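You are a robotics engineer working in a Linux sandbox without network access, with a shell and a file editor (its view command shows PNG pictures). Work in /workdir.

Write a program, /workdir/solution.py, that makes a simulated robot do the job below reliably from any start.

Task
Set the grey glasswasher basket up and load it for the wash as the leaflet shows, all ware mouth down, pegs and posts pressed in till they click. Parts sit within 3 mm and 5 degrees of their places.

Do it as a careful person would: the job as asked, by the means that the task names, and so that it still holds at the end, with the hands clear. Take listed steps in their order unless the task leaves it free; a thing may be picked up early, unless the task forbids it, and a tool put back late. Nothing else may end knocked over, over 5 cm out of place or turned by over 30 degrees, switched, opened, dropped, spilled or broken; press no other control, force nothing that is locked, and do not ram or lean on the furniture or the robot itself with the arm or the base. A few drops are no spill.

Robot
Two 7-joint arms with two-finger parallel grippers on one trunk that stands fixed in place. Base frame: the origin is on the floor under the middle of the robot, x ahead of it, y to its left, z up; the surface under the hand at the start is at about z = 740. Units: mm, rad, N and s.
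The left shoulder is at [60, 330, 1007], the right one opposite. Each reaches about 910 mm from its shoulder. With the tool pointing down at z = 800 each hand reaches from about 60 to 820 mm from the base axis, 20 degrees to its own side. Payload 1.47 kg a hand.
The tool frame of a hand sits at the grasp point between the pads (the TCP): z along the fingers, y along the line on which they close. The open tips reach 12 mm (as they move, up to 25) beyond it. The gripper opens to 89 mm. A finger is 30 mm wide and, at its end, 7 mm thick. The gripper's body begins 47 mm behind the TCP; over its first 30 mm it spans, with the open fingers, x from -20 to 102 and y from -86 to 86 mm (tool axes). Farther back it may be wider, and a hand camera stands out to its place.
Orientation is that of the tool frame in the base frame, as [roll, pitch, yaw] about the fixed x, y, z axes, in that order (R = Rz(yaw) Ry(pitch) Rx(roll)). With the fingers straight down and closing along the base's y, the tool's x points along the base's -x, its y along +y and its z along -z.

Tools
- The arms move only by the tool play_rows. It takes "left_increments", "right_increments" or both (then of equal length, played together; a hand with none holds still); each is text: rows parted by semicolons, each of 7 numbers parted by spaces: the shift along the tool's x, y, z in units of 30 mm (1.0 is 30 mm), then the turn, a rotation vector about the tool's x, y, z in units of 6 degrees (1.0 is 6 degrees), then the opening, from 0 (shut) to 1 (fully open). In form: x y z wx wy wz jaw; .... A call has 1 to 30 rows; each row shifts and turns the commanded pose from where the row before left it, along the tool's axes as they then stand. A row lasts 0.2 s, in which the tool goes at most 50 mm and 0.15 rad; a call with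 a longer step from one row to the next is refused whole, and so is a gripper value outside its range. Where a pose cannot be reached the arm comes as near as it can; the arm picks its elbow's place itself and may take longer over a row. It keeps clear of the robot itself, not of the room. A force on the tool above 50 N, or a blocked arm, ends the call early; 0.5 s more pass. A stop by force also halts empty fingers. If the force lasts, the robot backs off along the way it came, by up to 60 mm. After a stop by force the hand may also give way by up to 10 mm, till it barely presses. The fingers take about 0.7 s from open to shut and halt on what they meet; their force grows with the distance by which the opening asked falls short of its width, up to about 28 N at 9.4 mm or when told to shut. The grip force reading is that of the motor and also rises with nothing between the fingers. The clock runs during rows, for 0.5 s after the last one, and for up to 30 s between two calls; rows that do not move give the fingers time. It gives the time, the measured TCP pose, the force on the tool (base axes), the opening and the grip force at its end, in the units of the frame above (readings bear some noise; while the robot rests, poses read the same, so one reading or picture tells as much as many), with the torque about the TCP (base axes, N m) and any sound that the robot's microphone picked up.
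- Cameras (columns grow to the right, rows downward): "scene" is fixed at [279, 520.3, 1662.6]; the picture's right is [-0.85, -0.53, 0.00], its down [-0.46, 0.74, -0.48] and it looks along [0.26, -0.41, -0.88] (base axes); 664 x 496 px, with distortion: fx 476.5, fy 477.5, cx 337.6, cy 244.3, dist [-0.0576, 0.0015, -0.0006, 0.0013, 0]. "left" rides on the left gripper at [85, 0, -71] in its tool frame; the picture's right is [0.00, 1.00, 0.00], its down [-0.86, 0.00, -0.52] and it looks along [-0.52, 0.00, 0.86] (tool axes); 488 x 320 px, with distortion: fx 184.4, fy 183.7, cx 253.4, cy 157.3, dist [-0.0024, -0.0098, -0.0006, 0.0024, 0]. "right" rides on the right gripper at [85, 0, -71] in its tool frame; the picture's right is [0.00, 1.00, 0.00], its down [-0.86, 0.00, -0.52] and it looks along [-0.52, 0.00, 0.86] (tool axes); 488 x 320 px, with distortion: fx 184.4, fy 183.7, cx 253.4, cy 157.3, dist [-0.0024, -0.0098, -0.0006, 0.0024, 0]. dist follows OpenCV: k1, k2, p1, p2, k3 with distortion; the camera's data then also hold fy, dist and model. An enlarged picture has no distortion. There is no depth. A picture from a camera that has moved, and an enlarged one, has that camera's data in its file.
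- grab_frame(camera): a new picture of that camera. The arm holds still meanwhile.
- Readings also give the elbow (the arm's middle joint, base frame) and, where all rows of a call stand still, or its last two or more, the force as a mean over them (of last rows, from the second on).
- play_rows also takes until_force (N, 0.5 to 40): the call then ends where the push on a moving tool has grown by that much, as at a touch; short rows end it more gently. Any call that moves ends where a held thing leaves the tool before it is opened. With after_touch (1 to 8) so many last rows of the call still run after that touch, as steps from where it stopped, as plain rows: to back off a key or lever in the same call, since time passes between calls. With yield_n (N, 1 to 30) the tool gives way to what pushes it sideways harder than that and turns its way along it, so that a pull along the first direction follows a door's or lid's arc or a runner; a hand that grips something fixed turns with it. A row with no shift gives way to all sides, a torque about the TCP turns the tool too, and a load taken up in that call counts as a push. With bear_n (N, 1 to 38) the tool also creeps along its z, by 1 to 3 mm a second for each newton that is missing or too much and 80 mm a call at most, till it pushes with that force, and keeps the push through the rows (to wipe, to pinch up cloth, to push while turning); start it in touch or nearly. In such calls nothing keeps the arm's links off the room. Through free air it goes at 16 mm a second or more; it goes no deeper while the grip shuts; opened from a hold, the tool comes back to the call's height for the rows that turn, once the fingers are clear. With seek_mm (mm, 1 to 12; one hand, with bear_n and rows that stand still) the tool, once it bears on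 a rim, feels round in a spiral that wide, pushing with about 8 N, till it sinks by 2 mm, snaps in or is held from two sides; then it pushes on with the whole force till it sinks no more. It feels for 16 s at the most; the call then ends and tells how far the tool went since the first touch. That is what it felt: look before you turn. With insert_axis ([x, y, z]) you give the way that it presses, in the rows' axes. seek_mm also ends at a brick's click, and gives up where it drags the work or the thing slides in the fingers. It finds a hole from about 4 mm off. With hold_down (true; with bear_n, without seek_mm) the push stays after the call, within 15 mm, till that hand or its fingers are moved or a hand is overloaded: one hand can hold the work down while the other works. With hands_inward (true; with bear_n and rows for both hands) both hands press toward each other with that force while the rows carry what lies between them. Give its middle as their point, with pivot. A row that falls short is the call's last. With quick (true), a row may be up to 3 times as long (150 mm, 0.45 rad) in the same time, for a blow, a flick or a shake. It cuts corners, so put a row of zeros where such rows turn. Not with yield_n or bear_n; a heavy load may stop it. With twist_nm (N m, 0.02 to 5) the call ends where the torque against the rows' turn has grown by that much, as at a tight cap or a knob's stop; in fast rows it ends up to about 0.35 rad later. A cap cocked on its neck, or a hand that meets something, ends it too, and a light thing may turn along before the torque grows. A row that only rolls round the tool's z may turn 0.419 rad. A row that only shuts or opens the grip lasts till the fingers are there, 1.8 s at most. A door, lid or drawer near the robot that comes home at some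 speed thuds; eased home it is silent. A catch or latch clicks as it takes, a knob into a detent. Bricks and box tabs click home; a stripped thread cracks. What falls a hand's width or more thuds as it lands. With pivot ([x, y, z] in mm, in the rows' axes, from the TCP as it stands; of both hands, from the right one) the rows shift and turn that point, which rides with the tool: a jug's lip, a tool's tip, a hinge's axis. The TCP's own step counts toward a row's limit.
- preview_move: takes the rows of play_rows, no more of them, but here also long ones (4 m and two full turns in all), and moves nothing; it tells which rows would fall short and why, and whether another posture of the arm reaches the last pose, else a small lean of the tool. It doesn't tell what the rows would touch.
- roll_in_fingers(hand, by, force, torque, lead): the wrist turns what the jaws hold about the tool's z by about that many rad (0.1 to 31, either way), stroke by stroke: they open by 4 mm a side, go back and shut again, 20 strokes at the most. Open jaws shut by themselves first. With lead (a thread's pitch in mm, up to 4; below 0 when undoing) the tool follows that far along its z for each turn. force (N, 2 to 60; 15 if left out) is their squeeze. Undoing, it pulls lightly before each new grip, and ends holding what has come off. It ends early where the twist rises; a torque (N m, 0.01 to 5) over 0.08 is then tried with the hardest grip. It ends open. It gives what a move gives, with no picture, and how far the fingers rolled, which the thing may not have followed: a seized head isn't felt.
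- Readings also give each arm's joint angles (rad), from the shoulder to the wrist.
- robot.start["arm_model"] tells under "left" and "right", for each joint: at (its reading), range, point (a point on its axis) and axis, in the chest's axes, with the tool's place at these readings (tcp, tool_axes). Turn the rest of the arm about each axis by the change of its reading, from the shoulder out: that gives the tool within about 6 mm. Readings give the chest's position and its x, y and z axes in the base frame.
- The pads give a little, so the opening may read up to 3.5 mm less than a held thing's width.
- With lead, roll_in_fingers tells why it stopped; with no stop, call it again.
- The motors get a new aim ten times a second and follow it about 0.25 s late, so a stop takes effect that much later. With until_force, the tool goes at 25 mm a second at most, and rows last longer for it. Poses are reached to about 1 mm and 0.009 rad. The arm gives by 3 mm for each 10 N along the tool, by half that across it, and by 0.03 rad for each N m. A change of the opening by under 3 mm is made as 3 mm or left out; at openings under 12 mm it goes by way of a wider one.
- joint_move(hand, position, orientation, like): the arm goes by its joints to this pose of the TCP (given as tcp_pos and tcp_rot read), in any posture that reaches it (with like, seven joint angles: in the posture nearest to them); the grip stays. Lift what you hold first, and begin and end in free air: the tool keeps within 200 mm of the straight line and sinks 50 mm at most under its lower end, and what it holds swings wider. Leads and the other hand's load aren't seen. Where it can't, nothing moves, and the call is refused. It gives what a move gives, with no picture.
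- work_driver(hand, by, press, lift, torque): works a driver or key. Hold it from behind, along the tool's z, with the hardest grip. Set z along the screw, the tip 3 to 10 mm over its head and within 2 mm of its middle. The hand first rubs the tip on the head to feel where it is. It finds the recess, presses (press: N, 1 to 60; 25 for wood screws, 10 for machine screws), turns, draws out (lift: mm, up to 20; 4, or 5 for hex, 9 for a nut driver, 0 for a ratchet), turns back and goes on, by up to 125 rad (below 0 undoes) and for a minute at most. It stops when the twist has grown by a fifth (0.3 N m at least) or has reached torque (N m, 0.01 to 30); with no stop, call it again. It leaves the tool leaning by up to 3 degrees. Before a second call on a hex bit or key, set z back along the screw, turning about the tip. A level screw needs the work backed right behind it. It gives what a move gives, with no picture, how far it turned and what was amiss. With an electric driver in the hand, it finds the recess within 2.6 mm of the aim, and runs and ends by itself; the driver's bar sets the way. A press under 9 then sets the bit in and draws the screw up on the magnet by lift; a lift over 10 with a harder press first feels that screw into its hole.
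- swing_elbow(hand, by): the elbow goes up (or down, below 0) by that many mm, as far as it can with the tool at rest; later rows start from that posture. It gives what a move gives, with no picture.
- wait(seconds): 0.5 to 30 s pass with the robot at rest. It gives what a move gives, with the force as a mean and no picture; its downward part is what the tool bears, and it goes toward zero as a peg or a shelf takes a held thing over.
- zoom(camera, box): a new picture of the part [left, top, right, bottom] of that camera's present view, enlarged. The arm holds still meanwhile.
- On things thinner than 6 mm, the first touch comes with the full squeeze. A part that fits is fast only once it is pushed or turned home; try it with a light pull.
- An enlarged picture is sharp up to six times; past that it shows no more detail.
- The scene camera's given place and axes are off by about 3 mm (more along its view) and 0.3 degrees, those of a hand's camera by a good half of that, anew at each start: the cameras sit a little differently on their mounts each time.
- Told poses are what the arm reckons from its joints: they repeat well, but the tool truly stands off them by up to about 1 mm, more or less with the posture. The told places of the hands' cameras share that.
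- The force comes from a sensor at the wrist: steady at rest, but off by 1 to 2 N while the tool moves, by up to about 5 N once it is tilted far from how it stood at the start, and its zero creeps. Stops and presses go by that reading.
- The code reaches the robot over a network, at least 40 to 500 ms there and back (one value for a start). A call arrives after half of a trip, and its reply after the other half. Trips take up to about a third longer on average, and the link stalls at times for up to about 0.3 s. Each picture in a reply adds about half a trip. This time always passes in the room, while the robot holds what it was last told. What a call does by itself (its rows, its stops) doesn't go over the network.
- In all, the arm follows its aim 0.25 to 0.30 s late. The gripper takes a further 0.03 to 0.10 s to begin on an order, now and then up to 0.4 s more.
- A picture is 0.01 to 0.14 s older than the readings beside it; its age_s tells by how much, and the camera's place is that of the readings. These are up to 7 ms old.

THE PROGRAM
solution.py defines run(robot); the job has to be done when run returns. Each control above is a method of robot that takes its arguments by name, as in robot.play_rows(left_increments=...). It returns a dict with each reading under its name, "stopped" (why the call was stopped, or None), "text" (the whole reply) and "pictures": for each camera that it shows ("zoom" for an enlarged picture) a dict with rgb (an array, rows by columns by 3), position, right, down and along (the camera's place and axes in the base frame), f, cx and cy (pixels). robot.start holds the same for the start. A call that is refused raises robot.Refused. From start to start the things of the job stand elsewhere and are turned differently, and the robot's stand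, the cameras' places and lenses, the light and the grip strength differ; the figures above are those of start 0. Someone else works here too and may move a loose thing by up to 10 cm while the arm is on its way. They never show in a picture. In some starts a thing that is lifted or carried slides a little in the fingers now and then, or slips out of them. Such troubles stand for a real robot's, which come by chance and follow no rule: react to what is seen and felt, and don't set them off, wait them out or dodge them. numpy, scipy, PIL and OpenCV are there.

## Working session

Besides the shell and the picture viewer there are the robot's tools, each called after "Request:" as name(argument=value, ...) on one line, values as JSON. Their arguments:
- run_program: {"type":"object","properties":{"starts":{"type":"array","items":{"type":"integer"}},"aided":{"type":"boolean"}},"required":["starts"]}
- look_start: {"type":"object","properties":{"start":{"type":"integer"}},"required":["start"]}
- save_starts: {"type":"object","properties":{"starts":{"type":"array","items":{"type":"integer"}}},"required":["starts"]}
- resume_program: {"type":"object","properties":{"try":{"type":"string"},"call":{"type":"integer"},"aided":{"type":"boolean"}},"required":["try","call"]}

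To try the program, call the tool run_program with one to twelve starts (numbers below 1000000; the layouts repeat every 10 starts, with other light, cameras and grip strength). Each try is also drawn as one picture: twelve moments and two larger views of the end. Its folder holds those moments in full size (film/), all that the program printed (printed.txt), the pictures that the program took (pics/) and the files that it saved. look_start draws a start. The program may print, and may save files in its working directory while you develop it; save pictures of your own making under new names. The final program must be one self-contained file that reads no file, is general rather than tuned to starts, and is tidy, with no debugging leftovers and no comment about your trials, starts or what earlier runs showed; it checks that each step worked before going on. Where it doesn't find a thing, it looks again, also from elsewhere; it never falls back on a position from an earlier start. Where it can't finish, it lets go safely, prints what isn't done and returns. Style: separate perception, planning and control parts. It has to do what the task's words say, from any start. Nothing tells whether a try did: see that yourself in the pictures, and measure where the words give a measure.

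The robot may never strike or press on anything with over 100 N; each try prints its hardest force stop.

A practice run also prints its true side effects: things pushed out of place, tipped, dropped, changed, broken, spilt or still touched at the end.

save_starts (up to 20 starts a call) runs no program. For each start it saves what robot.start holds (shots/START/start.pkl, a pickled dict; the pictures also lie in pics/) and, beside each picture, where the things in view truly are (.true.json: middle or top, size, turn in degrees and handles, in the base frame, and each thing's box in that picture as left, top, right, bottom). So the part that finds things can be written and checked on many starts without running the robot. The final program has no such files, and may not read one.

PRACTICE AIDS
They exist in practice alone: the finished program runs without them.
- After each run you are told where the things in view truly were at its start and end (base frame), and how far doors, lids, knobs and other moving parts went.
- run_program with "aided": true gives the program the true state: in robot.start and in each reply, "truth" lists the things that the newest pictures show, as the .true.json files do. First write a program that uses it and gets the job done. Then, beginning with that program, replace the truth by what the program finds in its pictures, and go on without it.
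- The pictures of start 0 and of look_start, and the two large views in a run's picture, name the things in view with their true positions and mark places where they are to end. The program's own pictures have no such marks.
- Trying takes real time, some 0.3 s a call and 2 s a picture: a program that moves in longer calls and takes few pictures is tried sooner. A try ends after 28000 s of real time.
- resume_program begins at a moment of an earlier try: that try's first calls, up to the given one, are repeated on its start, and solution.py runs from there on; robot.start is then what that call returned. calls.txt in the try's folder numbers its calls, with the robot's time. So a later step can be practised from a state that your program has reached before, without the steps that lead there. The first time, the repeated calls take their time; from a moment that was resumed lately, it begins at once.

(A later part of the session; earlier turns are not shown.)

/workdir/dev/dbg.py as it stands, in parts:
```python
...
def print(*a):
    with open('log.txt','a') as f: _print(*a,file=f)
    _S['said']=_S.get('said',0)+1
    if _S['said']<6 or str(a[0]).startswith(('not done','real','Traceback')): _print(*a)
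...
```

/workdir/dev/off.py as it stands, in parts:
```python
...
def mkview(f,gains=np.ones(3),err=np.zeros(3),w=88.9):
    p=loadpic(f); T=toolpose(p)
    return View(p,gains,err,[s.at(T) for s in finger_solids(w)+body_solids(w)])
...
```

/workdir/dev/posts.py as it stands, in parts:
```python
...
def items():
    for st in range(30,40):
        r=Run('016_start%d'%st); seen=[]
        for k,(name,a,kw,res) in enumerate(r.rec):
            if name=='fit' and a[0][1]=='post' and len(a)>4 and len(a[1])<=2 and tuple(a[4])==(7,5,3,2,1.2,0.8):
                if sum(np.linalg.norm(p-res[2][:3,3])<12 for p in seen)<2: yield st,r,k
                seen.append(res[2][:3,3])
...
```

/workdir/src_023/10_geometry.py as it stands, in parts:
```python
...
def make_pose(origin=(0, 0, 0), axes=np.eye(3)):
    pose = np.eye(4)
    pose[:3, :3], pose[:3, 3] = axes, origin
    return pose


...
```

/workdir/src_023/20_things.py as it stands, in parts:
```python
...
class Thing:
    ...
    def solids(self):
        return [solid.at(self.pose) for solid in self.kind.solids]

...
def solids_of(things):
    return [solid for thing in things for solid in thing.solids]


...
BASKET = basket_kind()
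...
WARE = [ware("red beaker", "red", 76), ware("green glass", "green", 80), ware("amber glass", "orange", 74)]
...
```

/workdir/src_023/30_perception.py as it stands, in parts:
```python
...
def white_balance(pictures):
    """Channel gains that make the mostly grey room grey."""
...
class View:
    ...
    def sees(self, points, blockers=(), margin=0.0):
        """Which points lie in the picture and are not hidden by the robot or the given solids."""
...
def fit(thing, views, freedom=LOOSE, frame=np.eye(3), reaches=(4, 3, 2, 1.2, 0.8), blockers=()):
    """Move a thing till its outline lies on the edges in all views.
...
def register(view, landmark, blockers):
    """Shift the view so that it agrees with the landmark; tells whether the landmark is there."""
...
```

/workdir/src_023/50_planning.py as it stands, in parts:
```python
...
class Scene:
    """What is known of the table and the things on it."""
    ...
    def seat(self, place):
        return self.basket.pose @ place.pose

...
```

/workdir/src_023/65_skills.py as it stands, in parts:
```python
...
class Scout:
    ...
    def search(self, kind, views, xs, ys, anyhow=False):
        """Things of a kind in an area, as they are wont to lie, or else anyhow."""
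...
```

View /workdir/tmp/61.png

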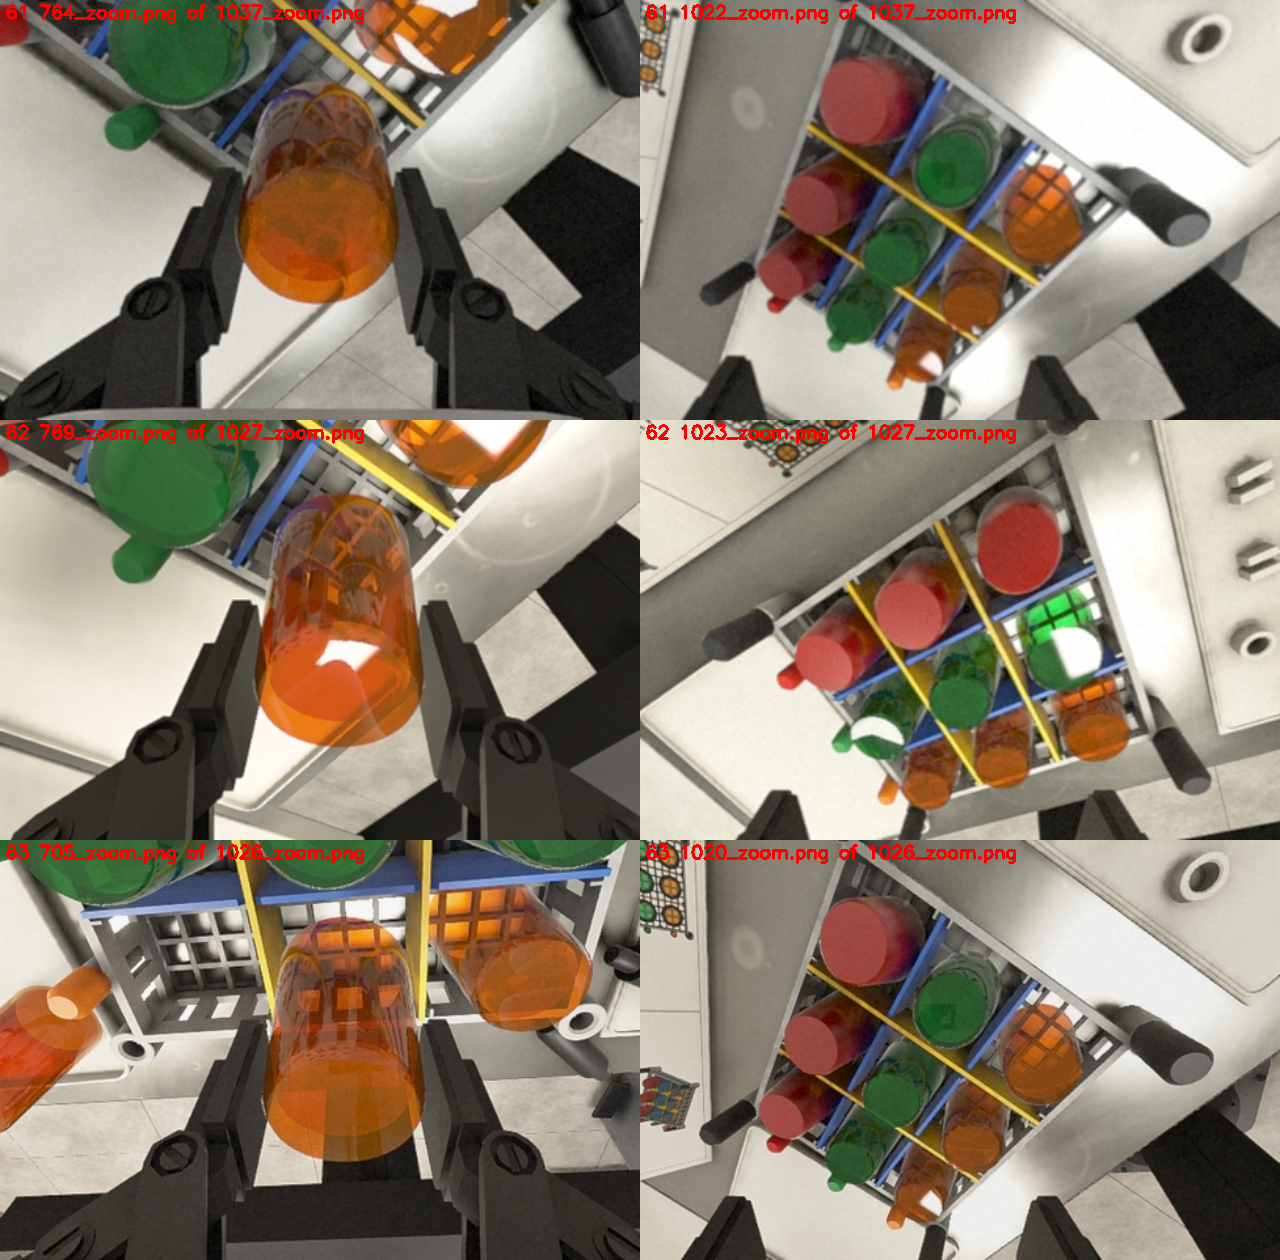

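View /workdir/tmp/64.png

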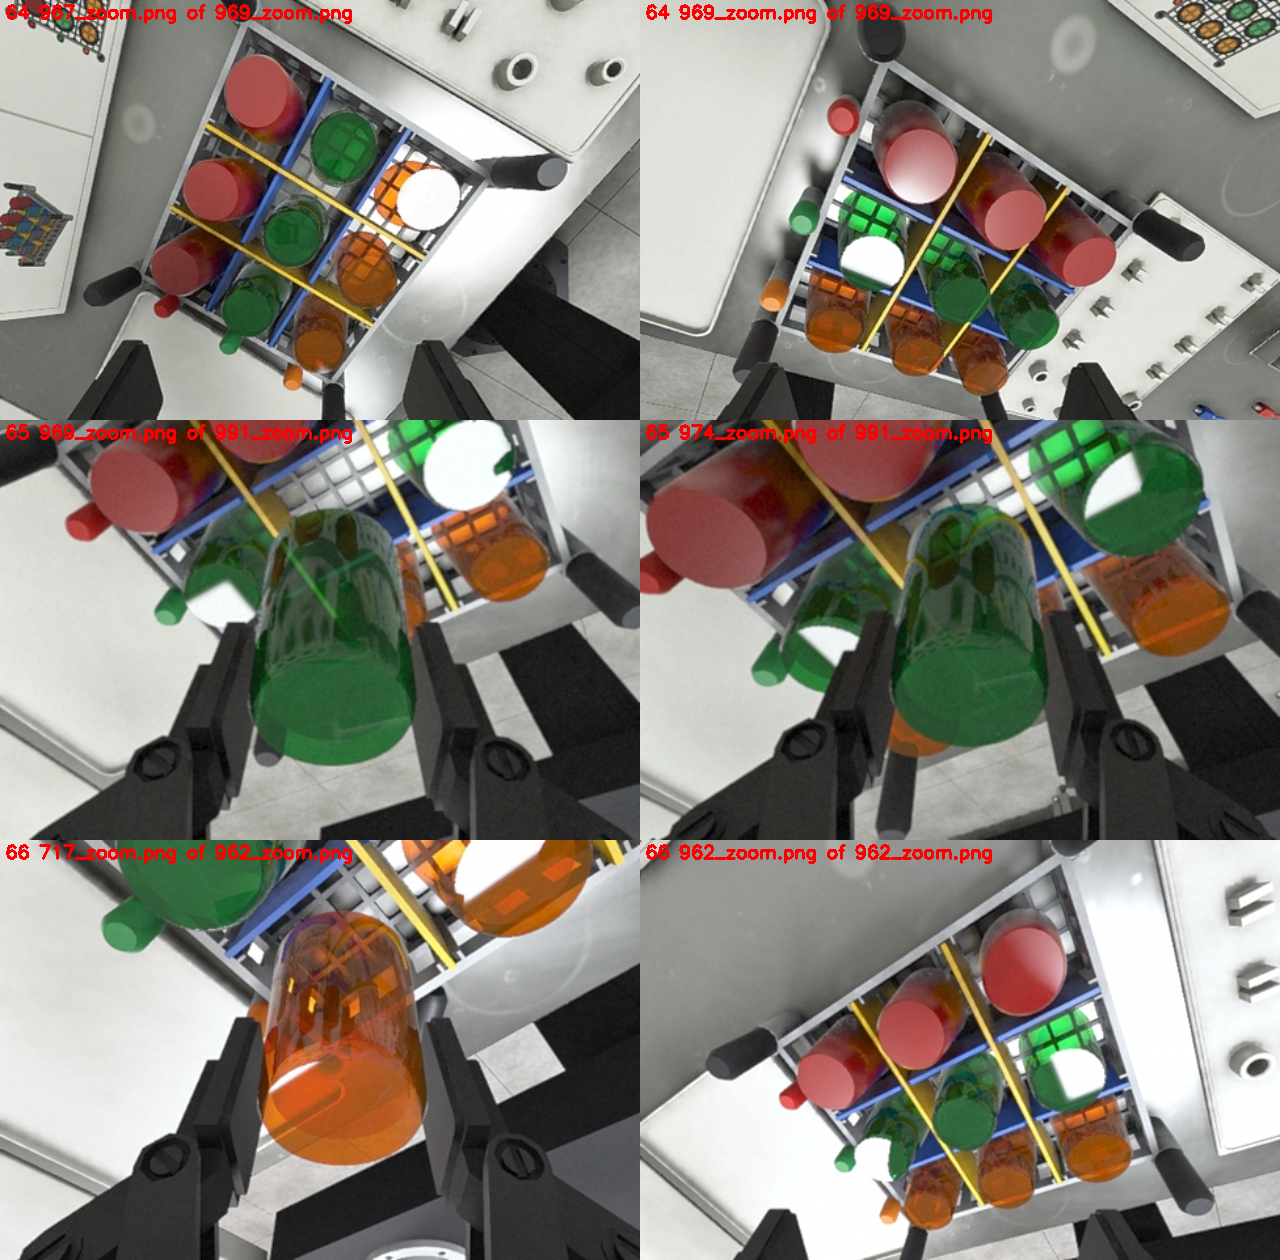

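View /workdir/tmp/67.png

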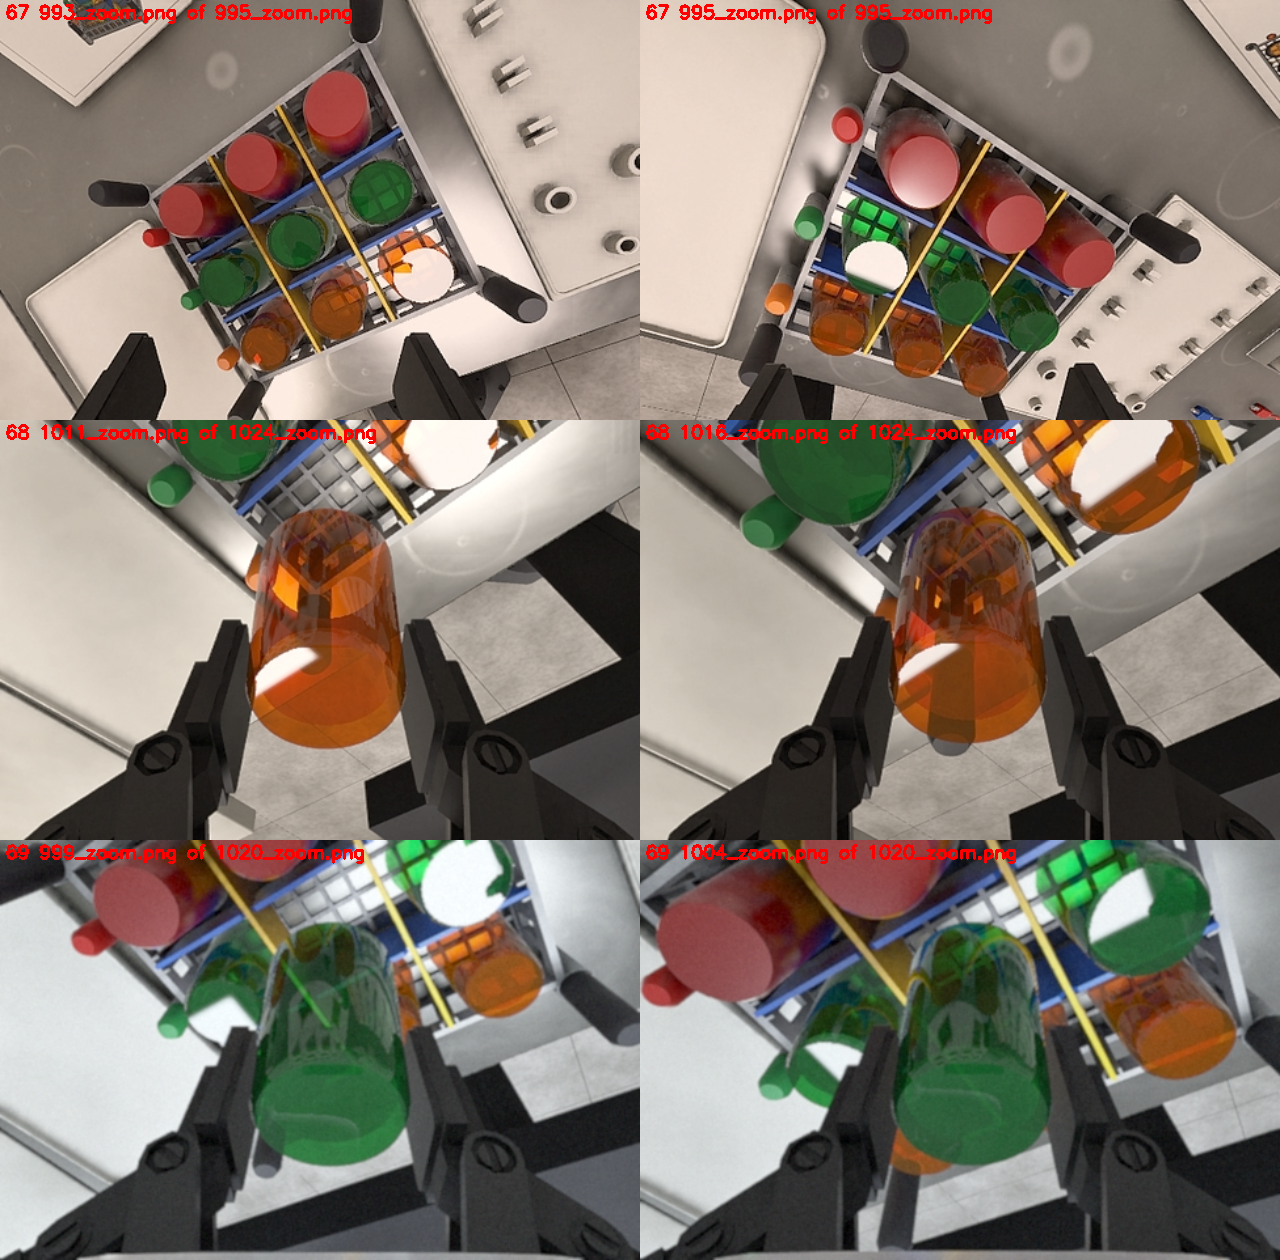

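```bash
cd /workdir && cat dev/dbg.py | head -120; for r in runs/021_start5*; do echo == $r; awk '/> review/{f=1} f' $r/log.txt | grep -i "measure\|mend\|seat" | cut -c1-150 | head -16; done 2>/dev/null | head -120
```

```text
# ---- debug wrappers (development only) ----
import time as _t, pickle as _pk, os as _os, traceback as _tb
np.set_printoptions(precision=2,suppress=True,linewidth=200)
_S={'t':0,'n':0,'pic':0,'depth':0,'calls':0}
_print=print
def _log(*a):
    with open('log.txt','a') as f: _print('[%5.0f #%d]'%(_S['t'],_S['calls']),' '*_S['depth'],*a,file=f)
def print(*a):
    with open('log.txt','a') as f: _print(*a,file=f)
    _S['said']=_S.get('said',0)+1
    if _S['said']<6 or str(a[0]).startswith(('not done','real','Traceback')): _print(*a)
def _d(t):
    if t is None: return 'None'
    if isinstance(t,Thing): return '<%s %s ax%s yaw%.1f s%.2f>'%(t.kind.name,t.pose[:3,3].round(1),t.axis.round(3),np.degrees(yaw_of(t.pose)),t.score)
    if isinstance(t,Grasp): return '<G p%s z%s w%.1f/%.1f c%.2f%s>'%(t.tool[:3,3].round(1),t.tool[:3,2].round(2),t.width,t.opening,t.cost,' ROUGH'*t.rough)
    if isinstance(t,np.ndarray) and t.shape==(4,4): return '<T %s z%s x%s>'%(t[:3,3].round(1),t[:3,2].round(2),t[:3,0].round(2))
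    if isinstance(t,View): return 'v%d'%t.n
    if isinstance(t,(list,tuple)): return '['+' '.join(_d(x) for x in t[:12])+']'
    if isinstance(t,Arm): return t.side
    if isinstance(t,Place): return t.name
    if isinstance(t,Kind): return t.name
    if isinstance(t,(float,np.floating)): return '%.2f'%t
    if isinstance(t,(bool,int,np.bool_)): return str(t)
    if isinstance(t,np.ndarray) and t.size<8: return str(t)
    return '.'
_call=Rig.call
def _c(self,control,**k):
    r=_call(self,control,**k); _S['calls']+=1; _S['t']=self.readings['time']
    if _S.get('trace'): a=_S['trace']; _log('   . F',a.reading('force'),'z %.1f'%a.pose[2,3],'xy',a.pose[:2,3].round(1),'lead',(a.aim-a.pose)[:3,3].round(1))
    odd=[l for l in r['text'].split('\n') if not l.startswith(('left_','right_','time','chest')) and 'joints allow' not in l and l.strip() and 'stops so far' not in l and 'every row is in reach' not in l]
    if odd and control not in('zoom','grab_frame'): _log('  ~',control,' | '.join(odd)[:230])
    return r
Rig.call=_c
_look=Arm.look
def _l(self,*a,**k):
    v=_look(self,*a,**k); _S['pic']+=1; v.n=_S['pic']; _os.makedirs('v',exist_ok=True)
    d=dict(v.__dict__); d['rgb']=np.clip(v.rgb,0,255).astype(np.uint8); d['blockers']=[(s.pose,s.half,s.round) for s in v.blockers]; d['tool']=self.pose; d['opening']=self.opening
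    _pk.dump(d,open('v/%d.pkl'%v.n,'wb')); return v
Arm.look=_l
def _plain(x):
    if isinstance(x,Thing): return ('T',x.kind.name,x.pose,x.score)
    if isinstance(x,View): return ('V',x.n,x.eye)
    if isinstance(x,Solid): return ('S',x.pose,x.half,x.round)
    if isinstance(x,Kind): return ('K',x.name)
    if isinstance(x,Grasp): return ('G',x.tool,x.width,x.cost,x.play,x.rough)
    if isinstance(x,Chain): return ('C','left' if x.shoulder[1]>0 else 'right')
    if isinstance(x,Place): return ('P',x.name)
    if isinstance(x,Scene): return ('Sc',_plain(x.basket),_plain(x.holder),_plain(x.fixtures),_plain(x.loose),[_plain(p.thing) for p in x.places],[p.clicked for p in x.places],_plain(x.vacated),list(x.misses),list(x.failed_tools))
    if isinstance(x,(list,tuple)): return [_plain(y) for y in x]
    if isinstance(x,(np.ndarray,float,int,np.floating,bool,np.bool_)) or x is None: return x
    return None
_REC=[]
def _wrap(owner,name,pre=False,post=True,inner=False,extra=None):
    f=owner[name] if isinstance(owner,dict) else getattr(owner,name)
    def g(*a,**k):
        if inner and _S.get('in'): return f(*a,**k)
        args=a if isinstance(owner,dict) or owner is Arm else a[1:]
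        if pre: _log('>',name,*[_d(x) for x in args]); _S['depth']+=1
        t0=_t.time(); pa=_plain(a) if inner else None
        if inner: _S['in']=True
        try: r=f(*a,**k)
        finally:
            if pre: _S['depth']-=1
            if inner: _S['in']=False
        tag=''
        if inner: _REC.append((name,pa if name not in('register','support','measure_mount') else None,{q:_plain(w) for q,w in k.items()},_plain(r))); tag='r%d'%(len(_REC)-1)
        if post: _log(name,tag,*([] if pre else [x for x in map(_d,args) if x!='.' and '. .' not in x and not x.startswith('<') and len(x)<40 and not x[1:2].isdigit()]),'->',_d(r),extra(*a) if extra else '','(%.0fs)'%(_t.time()-t0) if _t.time()-t0>1.5 else '')
        return r
    if isinstance(owner,dict): owner[name]=g
    else: setattr(owner,name,g)
for _n in 'find_fallen_dividers refit_divider right_way_up laid_flat steady_fit refit_spigot fit find_round find_dividers find_in_hand measure_mount register holder_under support plan_pick plan_place plan_handover plan_lay_down'.split(): _wrap(globals(),_n,inner=True)
for _n in 'find_leaflet find_canisters'.split(): _wrap(globals(),_n,inner=True)
for _n in 'survey inspect look_round find_basket check_basket'.split(): _wrap(Scout,_n,pre=True,post=False)
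for _n in 'pick mend hand_over lay_down seat press_home'.split(): _wrap(Handler,_n,pre=True,post=False)
_wrap(Handler,'take',extra=lambda s,arm,*a:'w=%.1f F=%s'%(arm.opening,arm.reading('force')))
_wrap(Handler,'measure',extra=lambda s,place,*a:'ERR %s %.1fmm %.1fdeg s%.2f clicks %d'%((place.thing.pose-place.pose)[:3,3],place.error[0],place.error[1]/DEG,place.thing.score,s.rig.clicks))
_press=Arm.press
def _p(self,*a):
    _S['trace']=self; r=_press(self,*a); _S['trace']=None; return r
Arm.press=_p
_wrap(Arm,'press')
_wrap(Arm,'feel',extra=lambda arm,way,force,*a:'of %.1f f%s F=%s q=%s'%(np.linalg.norm(way),force,arm.reading('force'),arm.reading('joint angles')))
_wrap(Arm,'change_posture')
_route=Scout.route
def _r(self,arm,goal):
    t0=_t.time(); r=_route(self,arm,goal)
    if r is None or _t.time()-t0>3:
        _REC.append(('route',[_plain(self.scene),arm.side,goal,[(a.aim,a.pose,a.joints,a.opening,_plain(a.held)) for a in self.rig.arms]],{},None))
        _log('route r%d'%(len(_REC)-1),arm.side,_d(arm.aim),_d(goal),'NONE' if r is None else len(r),'(%.0fs)'%(_t.time()-t0))
    return r
Scout.route=_r
_wrap(Job,'review',pre=True,post=False)
_KINDS={k.name:k for k in [BASKET,HOLDER,LONG_DIVIDER,CROSS_DIVIDER,POST]+PEGS+WARE}
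def _un(x):
    if isinstance(x,list): return [_un(y) for y in x]
    if isinstance(x,tuple):
        if x[0]=='T': return Thing(_KINDS[x[1]],x[2],x[3])
        if x[0]=='S': return Solid(*x[1:])
    return x
_STATES={}
_adv=Job.advance
def _a(self,place):
    _STATES[_S['calls']]=(_plain(self.scene),[(a.aim,a.jaw,_plain(a.held),a.gains,list(a.mount_errors)) for a in self.rig.arms],dict((k,v) for k,v in self.rig.readings.items() if k not in('pictures','truth')))
    _pk.dump(_STATES,open('states.pkl','wb')); _pk.dump((_REC,{}),open('rec.pkl','wb'))
    if _S['t']>4300: raise SystemError('too long')
    return _adv(self,place)
Job.advance=_a
def _resume(robot,run_name,call):
    root='/workdir/runs/%s/'%run_name; now=robot.start
    robot.start=_pk.load(open(root+'start.pkl','rb')); _pk.dump(robot.start,open('start.pkl','wb'))
    job=Job(robot); sc,arms,readings=_pk.load(open(root+'states.pkl','rb'))[call]
    job.rig.readings.update(readings); job.rig.readings.update(now); _S['calls']=call
    s=job.scene; s.basket,s.holder,s.fixtures,s.loose=map(_un,sc[1:5])
    for p,t in zip(s.places,sc[5]): p.thing=_un(t)
    for p,c in zip(s.places,sc[6] if len(sc)>6 else [bool(p.thing and p.kind.stem) for p in s.places]): p.clicked=c
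    if len(sc)>6: s.vacated,s.misses,s.failed_tools=_un(sc[7]),sc[8],sc[9]
    for a,(aim,jaw,held,gains,me) in zip(job.rig.arms,arms): a.aim,a.jaw,a.held,a.gains,a.mount_errors=aim,jaw,_un(held),gains,me
    job.rig.call('wait',seconds=0.5); globals().get('AFTER',lambda j:(j.work() and (j.review(),j.work()),j.finish()))(job)
_run=run
== runs/021_start50
== runs/021_start51
[ 2055 #995]   measure  right red beaker [v282 v283] -> None ERR [-0.12 -1.21 -0.01] 1.2mm 0.0deg s0.72 clicks 7 
[ 2055 #995]   measure  middle red beaker [v282 v283] -> None ERR [ 0.87 -1.17 -0.02] 1.5mm 0.0deg s0.53 clicks 7 
[ 2055 #995]   measure  left red beaker [v282 v283] -> None ERR [0.24 0.11 0.04] 0.3mm 0.0deg s0.67 clicks 7 
[ 2055 #995]   measure  right green glass [v282 v283] -> None ERR [-0.46  0.35 -0.04] 0.6mm 0.0deg s0.61 clicks 7 
[ 2055 #995]   measure  middle green glass [v282 v283] -> None ERR [ 1.79 -0.72 -0.05] 1.9mm 0.0deg s0.67 clicks 7 
[ 2055 #995]   measure  left green glass [v282 v283] -> None ERR [ 0.13 -0.84 -0.02] 0.9mm 0.0deg s0.68 clicks 7 
[ 2055 #995]   measure  right amber glass [v282 v283] -> None ERR [ 0.89 -0.29 -0.04] 0.9mm 0.0deg s0.48 clicks 7 
[ 2055 #995]   measure  middle amber glass [v282 v283] -> None ERR [-0.47  1.57 -0.01] 1.6mm 0.0deg s0.60 clicks 7 
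[ 2055 #995]   measure  left amber glass [v282 v283] -> None ERR [-0.28 -1.97 -0.01] 2.0mm 0.0deg s0.60 clicks 7 
== runs/021_start52
== runs/021_start53
[ 1945 #971]   measure  right red beaker [v277 v278] -> None ERR [ 0.38 -0.61 -0.02] 0.7mm 0.0deg s0.68 clicks 7 
[ 1945 #971]   measure  middle red beaker [v277 v278] -> None ERR [ 0.1  -0.42  0.01] 0.4mm 0.0deg s0.73 clicks 7 
[ 1945 #971]   measure  left red beaker [v277 v278] -> None ERR [ 0.19 -0.02 -0.02] 0.2mm 0.0deg s0.71 clicks 7 
[ 1945 #971]   measure  right green glass [v277 v278] -> None ERR [-0.17  0.87 -0.01] 0.9mm 0.0deg s0.64 clicks 7 
[ 1945 #971]   measure  middle green glass [v277 v278] -> None ERR [ 0.77  1.11 -0.03] 1.4mm 0.0deg s0.66 clicks 7 
[ 1945 #971]   measure  left green glass [v277 v278] -> None ERR [-0.15 -0.72 -0.03] 0.7mm 0.0deg s0.57 clicks 7 
[ 1945 #971]   measure  right amber glass [v277 v278] -> None ERR [ 0.71 -0.11 -0.06] 0.7mm 0.0deg s0.59 clicks 7 
[ 1945 #971]   measure  middle amber glass [v277 v278] -> None ERR [ 1.46  0.28 -0.02] 1.5mm 0.0deg s0.72 clicks 7 
[ 1945 #971]   measure  left amber glass [v277 v278] -> None ERR [-0.04 -1.01 -0.03] 1.0mm 0.0deg s0.56 clicks 7 
== runs/021_start54
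[ 2075 #957]   measure  right red beaker [v279 v280] -> None ERR [-0.21 -1.47 -0.04] 1.5mm 0.0deg s0.69 clicks 7 
[ 2075 #957]   measure  middle red beaker [v279 v280] -> None ERR [ 0.25 -0.77  0.03] 0.8mm 0.0deg s0.71 clicks 7 
[ 2075 #957]   measure  left red beaker [v279 v280] -> None ERR [-0.11 -0.75 -0.01] 0.8mm 0.0deg s0.68 clicks 7 
[ 2075 #957]   measure  right green glass [v279 v280] -> None ERR [-0.45 -1.19 -0.39] 0.5mm 2.1deg s0.72 clicks 7 
[ 2075 #957]   measure  middle green glass [v279 v280] -> None ERR [-1.51  0.64 -2.49] 2.8mm 1.4deg s0.73 clicks 7 
[ 2075 #957]   measure  left green glass [v279 v280] -> None ERR [-0.78 -0.9  -0.03] 1.2mm 0.0deg s0.64 clicks 7 
[ 2075 #957]   measure  right amber glass [v279 v280] -> None ERR [-0.38 -0.11 -0.06] 0.4mm 0.0deg s0.56 clicks 7 
[ 2075 #957]   measure  middle amber glass [v279 v280] -> None ERR [1.13 0.45 0.  ] 1.2mm 0.0deg s0.64 clicks 7 
[ 2075 #957]   measure  left amber glass [v279 v280] -> None ERR [ 0.72 -1.26 -0.02] 1.4mm 0.0deg s0.64 clicks 7 
[ 2075 #957]  > mend middle green glass
[ 2088 #962]   measure  middle green glass [v281 v282] -> None ERR [-2.   -0.56 -9.32] 9.4mm 1.9deg s0.75 clicks 7 
[ 2114 #972]  > mend middle green glass
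[ 2122 #976]   measure  middle green glass [v287 v288] -> None ERR [-0.12  0.15 -0.01] 0.2mm 0.0deg s0.64 clicks 7 
== runs/021_start55
== runs/021_start56
[ 2369 #1107]   measure  right red beaker [v333 v334] -> None ERR [ 0.4  -0.64  0.02] 0.8mm 0.0deg s0.70 clicks 7 
[ 2369 #1107]   measure  middle red beaker [v333 v334] -> None ERR [ 1.35 -0.29  0.06] 1.4mm 0.0deg s0.78 clicks 7 
[ 2369 #1107]   measure  left red beaker [v333 v334] -> None ERR [ 1.37 -0.27  0.02] 1.4mm 0.0deg s0.82 clicks 7 
[ 2369 #1107]   measure  right green glass [v333 v334] -> None ERR [-0.45 -0.94  0.31] 0.7mm 1.9deg s0.75 clicks 7 
[ 2369 #1107]   measure  middle green glass [v333 v334] -> None ERR [-0.4   1.28 -0.05] 1.3mm 0.0deg s0.70 clicks 7 
[ 2369 #1107]   measure  left green glass [v333 v334] -> None ERR [0.99 1.59 0.03] 1.9mm 0.0deg s0.66 clicks 7 
[ 2369 #1107]   measure  right amber glass [v333 v334] -> None ERR [ 0.85  0.68 -0.06] 1.1mm 0.0deg s0.63 clicks 7 
[ 2369 #1107]   measure  middle amber glass [v333 v334] -> None ERR [ 0.98  0.39 -0.02] 1.1mm 0.0deg s0.81 clicks 7 
[ 2369 #1107]   measure  left amber glass [v333 v334] -> None ERR [ 0.64  0.66 -0.03] 0.9mm 0.0deg s0.65 clicks 7 
== runs/021_start57
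[ 2608 #1327]   measure  right red beaker [v316 v317] -> None ERR [ 0.07 -0.07  0.02] 0.1mm 0.0deg s0.71 clicks 7 
[ 2608 #1327]   measure  middle red beaker [v316 v317] -> None ERR [ 0.33 -0.83  0.01] 0.9mm 0.0deg s0.67 clicks 7 
[ 2608 #1327]   measure  left red beaker [v316 v317] -> None ERR [ 0.63  1.43 -0.02] 1.6mm 0.0deg s0.69 clicks 7 
[ 2608 #1327]   measure  right green glass [v316 v317] -> None ERR [-1.03  0.27 -2.22] 2.4mm 0.6deg s0.82 clicks 7 
[ 2608 #1327]   measure  middle green glass [v316 v317] -> None ERR [-0.05  0.18 -2.67] 2.8mm 0.8deg s0.80 clicks 7 
[ 2608 #1327]   measure  left green glass [v316 v317] -> None ERR [ 0.2  -0.84 -0.01] 0.9mm 0.0deg s0.73 clicks 7 
[ 2608 #1327]   measure  right amber glass [v316 v317] -> None ERR [-0.15  0.17  0.03] 0.2mm 0.0deg s0.73 clicks 7 
[ 2608 #1327]   measure  middle amber glass [v316 v317] -> None ERR [-0.16  0.13 -0.01] 0.2mm 0.0deg s0.62 clicks 7 
[ 2608 #1327]   measure  left amber glass [v316 v317] -> None ERR [ 0.86 -0.92 -0.03] 1.3mm 0.0deg s0.63 clicks 7 
[ 2608 #1327]  > mend right green glass
[ 2620 #1332]   measure  right green glass [v318 v319] -> None ERR [-1.14 -0.4  -8.8 ] 8.9mm 1.0deg s0.73 clicks 7 
[ 2642 #1342]  > mend right green glass
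[ 2650 #1346]   measure  right green glass [v324 v325] -> None ERR [ -1.06  -0.44 -10.15] 10.2mm 1.2deg s0.80 clicks 7 
[ 2682 #1356]  > seat left right green glass <T [604.9 -73.4 834.2] z[-0.  0. -1.] x[ 0.94 -0.35 -0.  ]>
[ 2709 #1373]   measure  right green glass [v331 v332] -> None ERR [ 0.43 -0.47 -0.02] 0.6mm 0.0deg s0.63 clicks 7 
[ 2715 #1375]  > mend middle green glass
== runs/021_start58
== runs/021_start59
[ 2021 #968]   measure  right red beaker [v283 v284] -> None ERR [ 0.09 -0.28 -0.01] 0.3mm 0.0deg s0.68 clicks 7 
[ 2021 #968]   measure  middle red beaker [v283 v284] -> None ERR [0.72 0.43 0.03] 0.8mm 0.0deg s0.70 clicks 7 
[ 2021 #968]   measure  left red beaker [v283 v284] -> None ERR [ 0.09  0.21 -0.01] 0.2mm 0.0deg s0.67 clicks 7 
[ 2021 #968]   measure  right green glass [v283 v284] -> None ERR [-0.72  1.27 -0.04] 1.5mm 0.0deg s0.65 clicks 7 
[ 2021 #968]   measure  middle green glass [v283 v284] -> None ERR [-0.18  1.06 -2.41] 2.5mm 1.0deg s0.73 clicks 7 
[ 2021 #968]   measure  left green glass [v283 v284] -> None ERR [ 0.35 -0.22 -0.03] 0.4mm 0.0deg s0.59 clicks 7 
[ 2021 #968]   measure  right amber glass [v283 v284] -> None ERR [-0.63 -0.33 -0.07] 0.7mm 0.0deg s0.58 clicks 7 
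[ 2021 #968]   measure  middle amber glass [v283 v284] -> None ERR [ 1.46  0.22 -0.02] 1.5mm 0.0deg s0.72 clicks 7 
[ 2021 #968]   measure  left amber glass [v283 v284] -> None ERR [-0.76 -0.18 -2.91] 3.4mm 1.4deg s0.72 clicks 7 
[ 2021 #968]  > mend middle green glass
[ 2028 #972]   measure  middle green glass [v285 v286] -> None ERR [-0.19  2.61 -2.25] 3.1mm 0.8deg s0.58 clicks 7 
[ 2050 #981]  > seat left middle green glass <T [554.7   1.4 826. ] z[-0.  0. -1.] x[ 0.87 -0.49 -0.  ]>
[ 2082 #1004]   measure  middle green glass [v294 v295] -> None ERR [ 0.73 -0.22 -0.04] 0.8mm 0.0deg s0.70 clicks 7 
[ 2087 #1006]  > mend left amber glass
[ 2095 #1011]   measure  left amber glass [v296 v297] -> None ERR [-0.12 -0.28 -0.06] 0.3mm 0.0deg s0.85 clicks 7 
```

```bash
cd /workdir && for s in 65 68 69; do echo == $s; tail -75 runs/023_start$s/calls.txt | awk '{printf "%s:%s:%s ",$1,$2,$4}'; echo; ls runs/023_start$s/pics/*.png | xargs -n1 basename | sort -n | tail -22 | tr '\n' ' '; echo; done
```

```text
== 65
857:1493.3:play_rows 858:1493.9:preview_move 859:1498.0:play_rows 860:1498.1:zoom 861:1498.2:zoom 862:1500.2:play_rows 863:1501.0:play_rows 864:1501.9:play_rows 865:1502.0:zoom 866:1502.1:zoom 867:1503.1:play_rows 868:1503.2:zoom 869:1503.3:zoom 870:1506.8:play_rows 871:1508.0:play_rows 872:1509.4:play_rows 873:1511.1:play_rows 874:1512.3:play_rows 875:1513.3:play_rows 876:1515.2:play_rows 877:1515.2:zoom 878:1515.4:zoom 879:1515.7:preview_move 880:1519.7:play_rows 881:1521.2:play_rows 882:1523.7:play_rows 883:1523.8:zoom 884:1526.2:play_rows 885:1526.2:zoom 886:1529.2:play_rows 887:1529.3:zoom 888:1532.3:play_rows 889:1532.4:zoom 890:1535.5:play_rows 891:1535.6:zoom 892:1537.9:play_rows 893:1538.0:zoom 894:1540.5:play_rows 895:1540.6:zoom 896:1543.1:play_rows 897:1543.2:zoom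 898:1549.3:play_rows 899:1550.8:play_rows 900:1550.9:zoom 901:1552.4:play_rows 902:1553.2:play_rows 903:1557.1:play_rows 904:1558.6:play_rows 905:1562.1:play_rows 906:1563.5:play_rows 907:1564.0:preview_move 908:1567.9:play_rows 909:1568.0:zoom 910:1568.2:zoom 911:1570.3:play_rows 912:1571.1:play_rows 913:1571.9:play_rows 914:1572.0:zoom 915:1572.2:zoom 916:1578.2:play_rows 917:1579.1:play_rows 918:1580.1:play_rows 919:1581.0:play_rows 920:1582.0:play_rows 921:1583.8:play_rows 922:1583.9:zoom 923:1584.1:zoom 924:1584.4:preview_move 925:1588.3:play_rows 926:1589.3:play_rows 927:1591.8:play_rows 928:1591.9:zoom 929:1595.7:play_rows 930:1595.8:zoom 931:1598.4:play_rows 
926_zoom.png 928_zoom.png 929_zoom.png 937_zoom.png 938_zoom.png 943_zoom.png 945_zoom.png 947_zoom.png 949_zoom.png 951_zoom.png 953_zoom.png 955_zoom.png 957_zoom.png 960_zoom.png 969_zoom.png 970_zoom.png 974_zoom.png 975_zoom.png 983_zoom.png 984_zoom.png 989_zoom.png 991_zoom.png 
== 68
890:1848.4:play_rows 891:1851.2:joint_move 892:1855.5:play_rows 893:1856.9:play_rows 894:1858.3:preview_move 895:1864.7:play_rows 896:1865.0:zoom 897:1865.5:zoom 898:1867.8:play_rows 899:1868.8:play_rows 900:1869.8:play_rows 901:1870.1:zoom 902:1870.5:zoom 903:1871.9:play_rows 904:1872.9:play_rows 905:1874.0:play_rows 906:1874.3:zoom 907:1874.7:zoom 908:1876.0:play_rows 909:1877.0:play_rows 910:1878.0:play_rows 911:1878.3:zoom 912:1878.8:zoom 913:1880.0:play_rows 914:1881.1:play_rows 915:1883.6:play_rows 916:1886.1:play_rows 917:1887.6:play_rows 918:1889.2:play_rows 919:1890.8:play_rows 920:1892.5:play_rows 921:1893.9:play_rows 922:1895.2:play_rows 923:1897.2:play_rows 924:1897.5:zoom 925:1898.0:zoom 926:1898.9:preview_move 927:1905.5:play_rows 928:1906.9:play_rows 929:1909.4:play_rows 930:1909.7:zoom 931:1912.7:play_rows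 932:1913.0:zoom 933:1917.2:play_rows 934:1917.5:zoom 935:1920.7:play_rows 936:1921.0:zoom 937:1926.8:play_rows 938:1929.8:play_rows 939:1930.2:zoom 940:1932.0:play_rows 941:1933.0:play_rows 942:1934.1:play_rows 943:1938.2:play_rows 944:1940.0:play_rows 945:1943.6:play_rows 946:1945.3:play_rows 947:1945.9:preview_move 948:1950.1:play_rows 949:1950.4:zoom 950:1950.9:zoom 951:1953.2:play_rows 952:1954.3:play_rows 953:1954.6:zoom 954:1955.0:zoom 955:1961.3:play_rows 956:1962.4:play_rows 957:1963.4:play_rows 958:1964.6:play_rows 959:1966.7:play_rows 960:1967.0:zoom 961:1967.4:zoom 962:1968.0:preview_move 963:1972.3:play_rows 964:1975.3:play_rows 
949_zoom.png 958_zoom.png 959_zoom.png 963_zoom.png 964_zoom.png 968_zoom.png 969_zoom.png 973_zoom.png 974_zoom.png 986_zoom.png 987_zoom.png 992_zoom.png 994_zoom.png 996_zoom.png 998_zoom.png 1001_zoom.png 1011_zoom.png 1012_zoom.png 1016_zoom.png 1017_zoom.png 1023_zoom.png 1024_zoom.png 
== 69
885:1748.0:preview_move 886:1751.8:play_rows 887:1754.8:play_rows 888:1756.2:play_rows 889:1757.0:preview_move 890:1761.1:play_rows 891:1761.3:zoom 892:1761.6:zoom 893:1763.7:play_rows 894:1764.6:play_rows 895:1764.8:zoom 896:1765.1:zoom 897:1766.2:play_rows 898:1767.3:play_rows 899:1768.2:play_rows 900:1768.4:zoom 901:1768.7:zoom 902:1772.3:play_rows 903:1773.4:play_rows 904:1774.9:play_rows 905:1776.6:play_rows 906:1778.0:play_rows 907:1779.5:play_rows 908:1781.4:play_rows 909:1781.6:zoom 910:1781.9:zoom 911:1782.2:preview_move 912:1786.5:play_rows 913:1787.8:play_rows 914:1790.4:play_rows 915:1790.6:zoom 916:1794.5:play_rows 917:1794.7:zoom 918:1798.7:play_rows 919:1800.2:joint_move 920:1804.4:play_rows 921:1804.5:zoom 922:1807.0:play_rows 923:1807.2:zoom 924:1816.2:play_rows 925:1817.4:play_rows 926:1821.3:play_rows 927:1821.6:zoom 928:1823.2:play_rows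 929:1824.3:play_rows 930:1825.2:play_rows 931:1828.9:play_rows 932:1830.5:play_rows 933:1834.1:play_rows 934:1835.6:play_rows 935:1836.1:preview_move 936:1839.8:play_rows 937:1840.0:zoom 938:1840.3:zoom 939:1842.4:play_rows 940:1843.4:play_rows 941:1844.4:play_rows 942:1844.6:zoom 943:1844.9:zoom 944:1853.0:play_rows 945:1853.9:play_rows 946:1854.8:play_rows 947:1855.7:play_rows 948:1856.8:play_rows 949:1858.7:play_rows 950:1858.9:zoom 951:1859.2:zoom 952:1859.7:preview_move 953:1863.2:play_rows 954:1864.5:play_rows 955:1867.1:play_rows 956:1867.3:zoom 957:1872.7:play_rows 958:1872.8:zoom 959:1876.8:play_rows 
945_zoom.png 952_zoom.png 953_zoom.png 956_zoom.png 957_zoom.png 961_zoom.png 962_zoom.png 970_zoom.png 972_zoom.png 977_zoom.png 979_zoom.png 983_zoom.png 985_zoom.png 989_zoom.png 999_zoom.png 1000_zoom.png 1004_zoom.png 1005_zoom.png 1012_zoom.png 1013_zoom.png 1018_zoom.png 1020_zoom.png 
```

```bash
cd /workdir/dev && cat > /tmp/t2.py <<'EOF'
from off import *
cases={'65':((656,151.3),[(943,945),(947,949),(951,953),(955,957),(989,991)]),'68':((605,150),[(992,994),(996,998)]),'69':((555,0),[(977,979),(983,985),(1018,1020)])}
for s,(c,pairs) in cases.items():
    for pr in pairs:
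        vs=[mkview('/workdir/runs/023_start%s/pics/%d_zoom.png'%(s,n)) for n in pr]
        g=white_balance([{'rgb':v.rgb} for v in vs])
        sc=Scene(); sc.basket=Thing(BASKET,make_pose((*c,790)))
        for p in sc.places: p.thing=Thing(p.kind,p.pose)
        ok=[register(v,sc.basket,solids_of(sc.placed)) for v in vs]; ok=[register(v,sc.basket,solids_of(sc.placed)) for v in vs]
        print(s,pr,ok)
        for p in sc.places:
            if p.kind in WARE:
                st=Thing(p.kind,sc.seat(p))
                if min(v.sees(st.corners).mean() for v in vs)<0.9: continue
                bl=sc.solids(p)[1:]; R=(6,4,3,2,1.2,0.8)
                a=fit(st,vs,(5,5,0.3,0.001,0.001,0.1),reaches=R,blockers=bl); b=fit(st,vs,(5,5,5,0.05,0.05,0.1),reaches=R,blockers=bl)
                print('   %-20s tight %s s%.2f  loose %s s%.2f %s'%(p.name,(a.pose-st.pose)[:3,3].round(1),a.score,(b.pose-st.pose)[:3,3].round(1),b.score,'<<' if b.score>a.score+.1 else ''))
EOF
PYTHONPATH=.:$PYTHONPATH python /tmp/t2.py
```

```text
65 (943, 945) [True, True]
   right red beaker     tight [ 0.6 -0.2  0. ] s0.71  loose [ 0.3 -0.3  0.8] s0.71 
   middle red beaker    tight [-0.1 -0.1  0. ] s0.67  loose [ 0.2 -0.6  0.2] s0.68 
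   left red beaker      tight [-0.6  0.4 -0. ] s0.63  loose [ 0.5  0.8 -2.1] s0.74 <<
   right green glass    tight [-0.2  0.3 -0. ] s0.74  loose [-0.6 -0.6 -2.8] s0.84 <<
   middle green glass   tight [-0.5 -0.5 -0. ] s0.60  loose [-0.8  0.3 -3.1] s0.84 <<
   left green glass     tight [-0.1 -2.2  0. ] s0.82  loose [ 0.1 -2.   1. ] s0.82 
   right amber glass    tight [ 0.4 -0.4  0. ] s0.67  loose [ 0.7 -0.7  2.7] s0.73 
   middle amber glass   tight [-0.1 -1.4 -0. ] s0.64  loose [-0.1 -1.4 -0.8] s0.61 
   left amber glass     tight [ 0.3 -1.  -0.1] s0.62  loose [-0.2 -0.3 -0.8] s0.63 
65 (947, 949) [True, True]
   left red beaker      tight [-0.5 -0.4 -0. ] s0.85  loose [-1.  -0.7 -0.5] s0.86 
65 (951, 953) [True, True]
   right green glass    tight [-0.6  0.2 -0.1] s0.63  loose [-0.3 -0.1 -0.3] s0.63 
65 (955, 957) [False, True]
   middle green glass   tight [ 0. -1.  0.] s0.53  loose [-0.3 -1.1 -0.2] s0.57 
65 (989, 991) [True, True]
   left green glass     tight [ 0.4 -1.2 -0. ] s0.58  loose [ 0.7 -1.7 -1.7] s0.62 
68 (992, 994) [True, True]
   right red beaker     tight [ 0.9  1.5 -0.1] s0.72  loose [ 0.2  1.5 -0.7] s0.72 
   middle red beaker    tight [ 0.5  0.2 -0. ] s0.50  loose [ 0.4  0.5 -0.2] s0.49 
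   left red beaker      tight [-0.2  0.3 -0. ] s0.65  loose [ 0.6  0.2 -0.8] s0.64 
   right green glass    tight [ 0.4  0.1 -0.1] s0.51  loose [ 0.1  0.  -1.7] s0.67 <<
   middle green glass   tight [ 0.4 -0.4 -0.1] s0.47  loose [-1.1  1.  -2.9] s0.72 <<
   left green glass     tight [ 0.  -0.3 -0.1] s0.49  loose [-1.6 -2.2 -1.6] s0.59 <<
   right amber glass    tight [ 1.6  1.  -0. ] s0.63  loose [-2.2 -0.5 -4.1] s0.69 
   middle amber glass   tight [ 1.1  0.1 -0. ] s0.62  loose [ 0.4  0.  -0.1] s0.64 
   left amber glass     tight [-0.2 -0.3 -0.1] s0.62  loose [-2.   0.6 -2.9] s0.68 
68 (996, 998) [True, True]
   left amber glass     tight [-0.8  0.9 -0.1] s0.59  loose [-2.   0.3 -2.3] s0.68 
69 (977, 979) [True, True]
   right red beaker     tight [ 0.6 -0.7 -0. ] s0.57  loose [-0.5 -0.6 -1.7] s0.72 <<
   middle red beaker    tight [ 0.3  0.2 -0. ] s0.64  loose [ 0.3 -0.4 -0.4] s0.64 
   left red beaker      tight [ 0.2  0.1 -0. ] s0.62  loose [ 0.1  0.1 -1.6] s0.79 <<
   right green glass    tight [ 0.6  1.6 -0. ] s0.57  loose [-0.   0.6 -1.9] s0.71 <<
   middle green glass   tight [ 0.9 -0.4 -0. ] s0.54  loose [-0.  -0.3 -3.5] s0.80 <<
   left green glass     tight [ 0.1 -1.9 -0. ] s0.60  loose [ 0.8 -2.2 -2.8] s0.56 
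   right amber glass    tight [ 1.7 -0.4 -0.1] s0.56  loose [ 0.7 -0.7 -2.2] s0.52 
   middle amber glass   tight [ 1.8  0.2 -0. ] s0.74  loose [ 0.4  0.1 -1.2] s0.78 
   left amber glass     tight [-0.9 -1.9 -0. ] s0.62  loose [-0.8 -2.1 -3.5] s0.76 <<
69 (983, 985) [False, True]
   middle green glass   tight [-0.9  2.6 -0. ] s0.37  loose [-2.6  1.   1.8] s0.51 <<
69 (1018, 1020) [True, True]
   left amber glass     tight [-0.9 -0.8 -0. ] s0.56  loose [-1.1 -0.3 -1.4] s0.62 
```

```bash
cd /workdir && grep -h "measure .*\(glass\|beaker\)" runs/019_*/log.txt runs/021_*/log.txt runs/020_*/log.txt 2>/dev/null | python3 -c "
import sys,re,numpy as np
R=[]
for l in sys.stdin:
    m=re.search(r'measure\s+\w+ (\w+) .*ERR \[(.*?)\] ([\d.]+)mm ([\d.]+)deg s([\d.]+) clicks (\d+)',l)
    R.append((m[1],*map(float,m[2].split()),float(m[3]),float(m[4]),float(m[5]),int(m[6])))
for c in ('red','green','amber'):
  for late in (0,1):
    A=np.array([r[1:] for r in R if r[0]==c and (r[-1]>3)==late]); t=A[:,4]<0.15
    print(c,'late' if late else 'at seating',len(A),'loose:',(~t).sum(),'tight dist pct',np.percentile(A[t,3],[50,90,97,100]).round(1),'score min',A[:,5].min(),'loose z',A[~t,2].round(1))
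"
```

```text
red at seating 60 loose: 0 tight dist pct [0.5 1.1 1.5 1.9] score min 0.54 loose z []
red late 46 loose: 1 tight dist pct [0.6 1.3 1.5 1.6] score min 0.53 loose z [-2.9]
green at seating 60 loose: 0 tight dist pct [0.6 1.3 1.7 1.9] score min 0.54 loose z []
green late 59 loose: 15 tight dist pct [0.9 1.8 1.9 2.2] score min 0.46 loose z [ -2.3  -2.6  -2.4  -2.9  -6.8  -0.4  -2.5  -9.3   0.3  -2.2  -2.7  -8.8
 -10.2  -2.4  -2.2]
amber at seating 66 loose: 2 tight dist pct [0.7 1.5 2.9 4.3] score min 0.28 loose z [ 2.1 -2.5]
amber late 49 loose: 3 tight dist pct [1.  1.6 2.  2.2] score min 0.48 loose z [-3.8 -3.6 -2.9]
```

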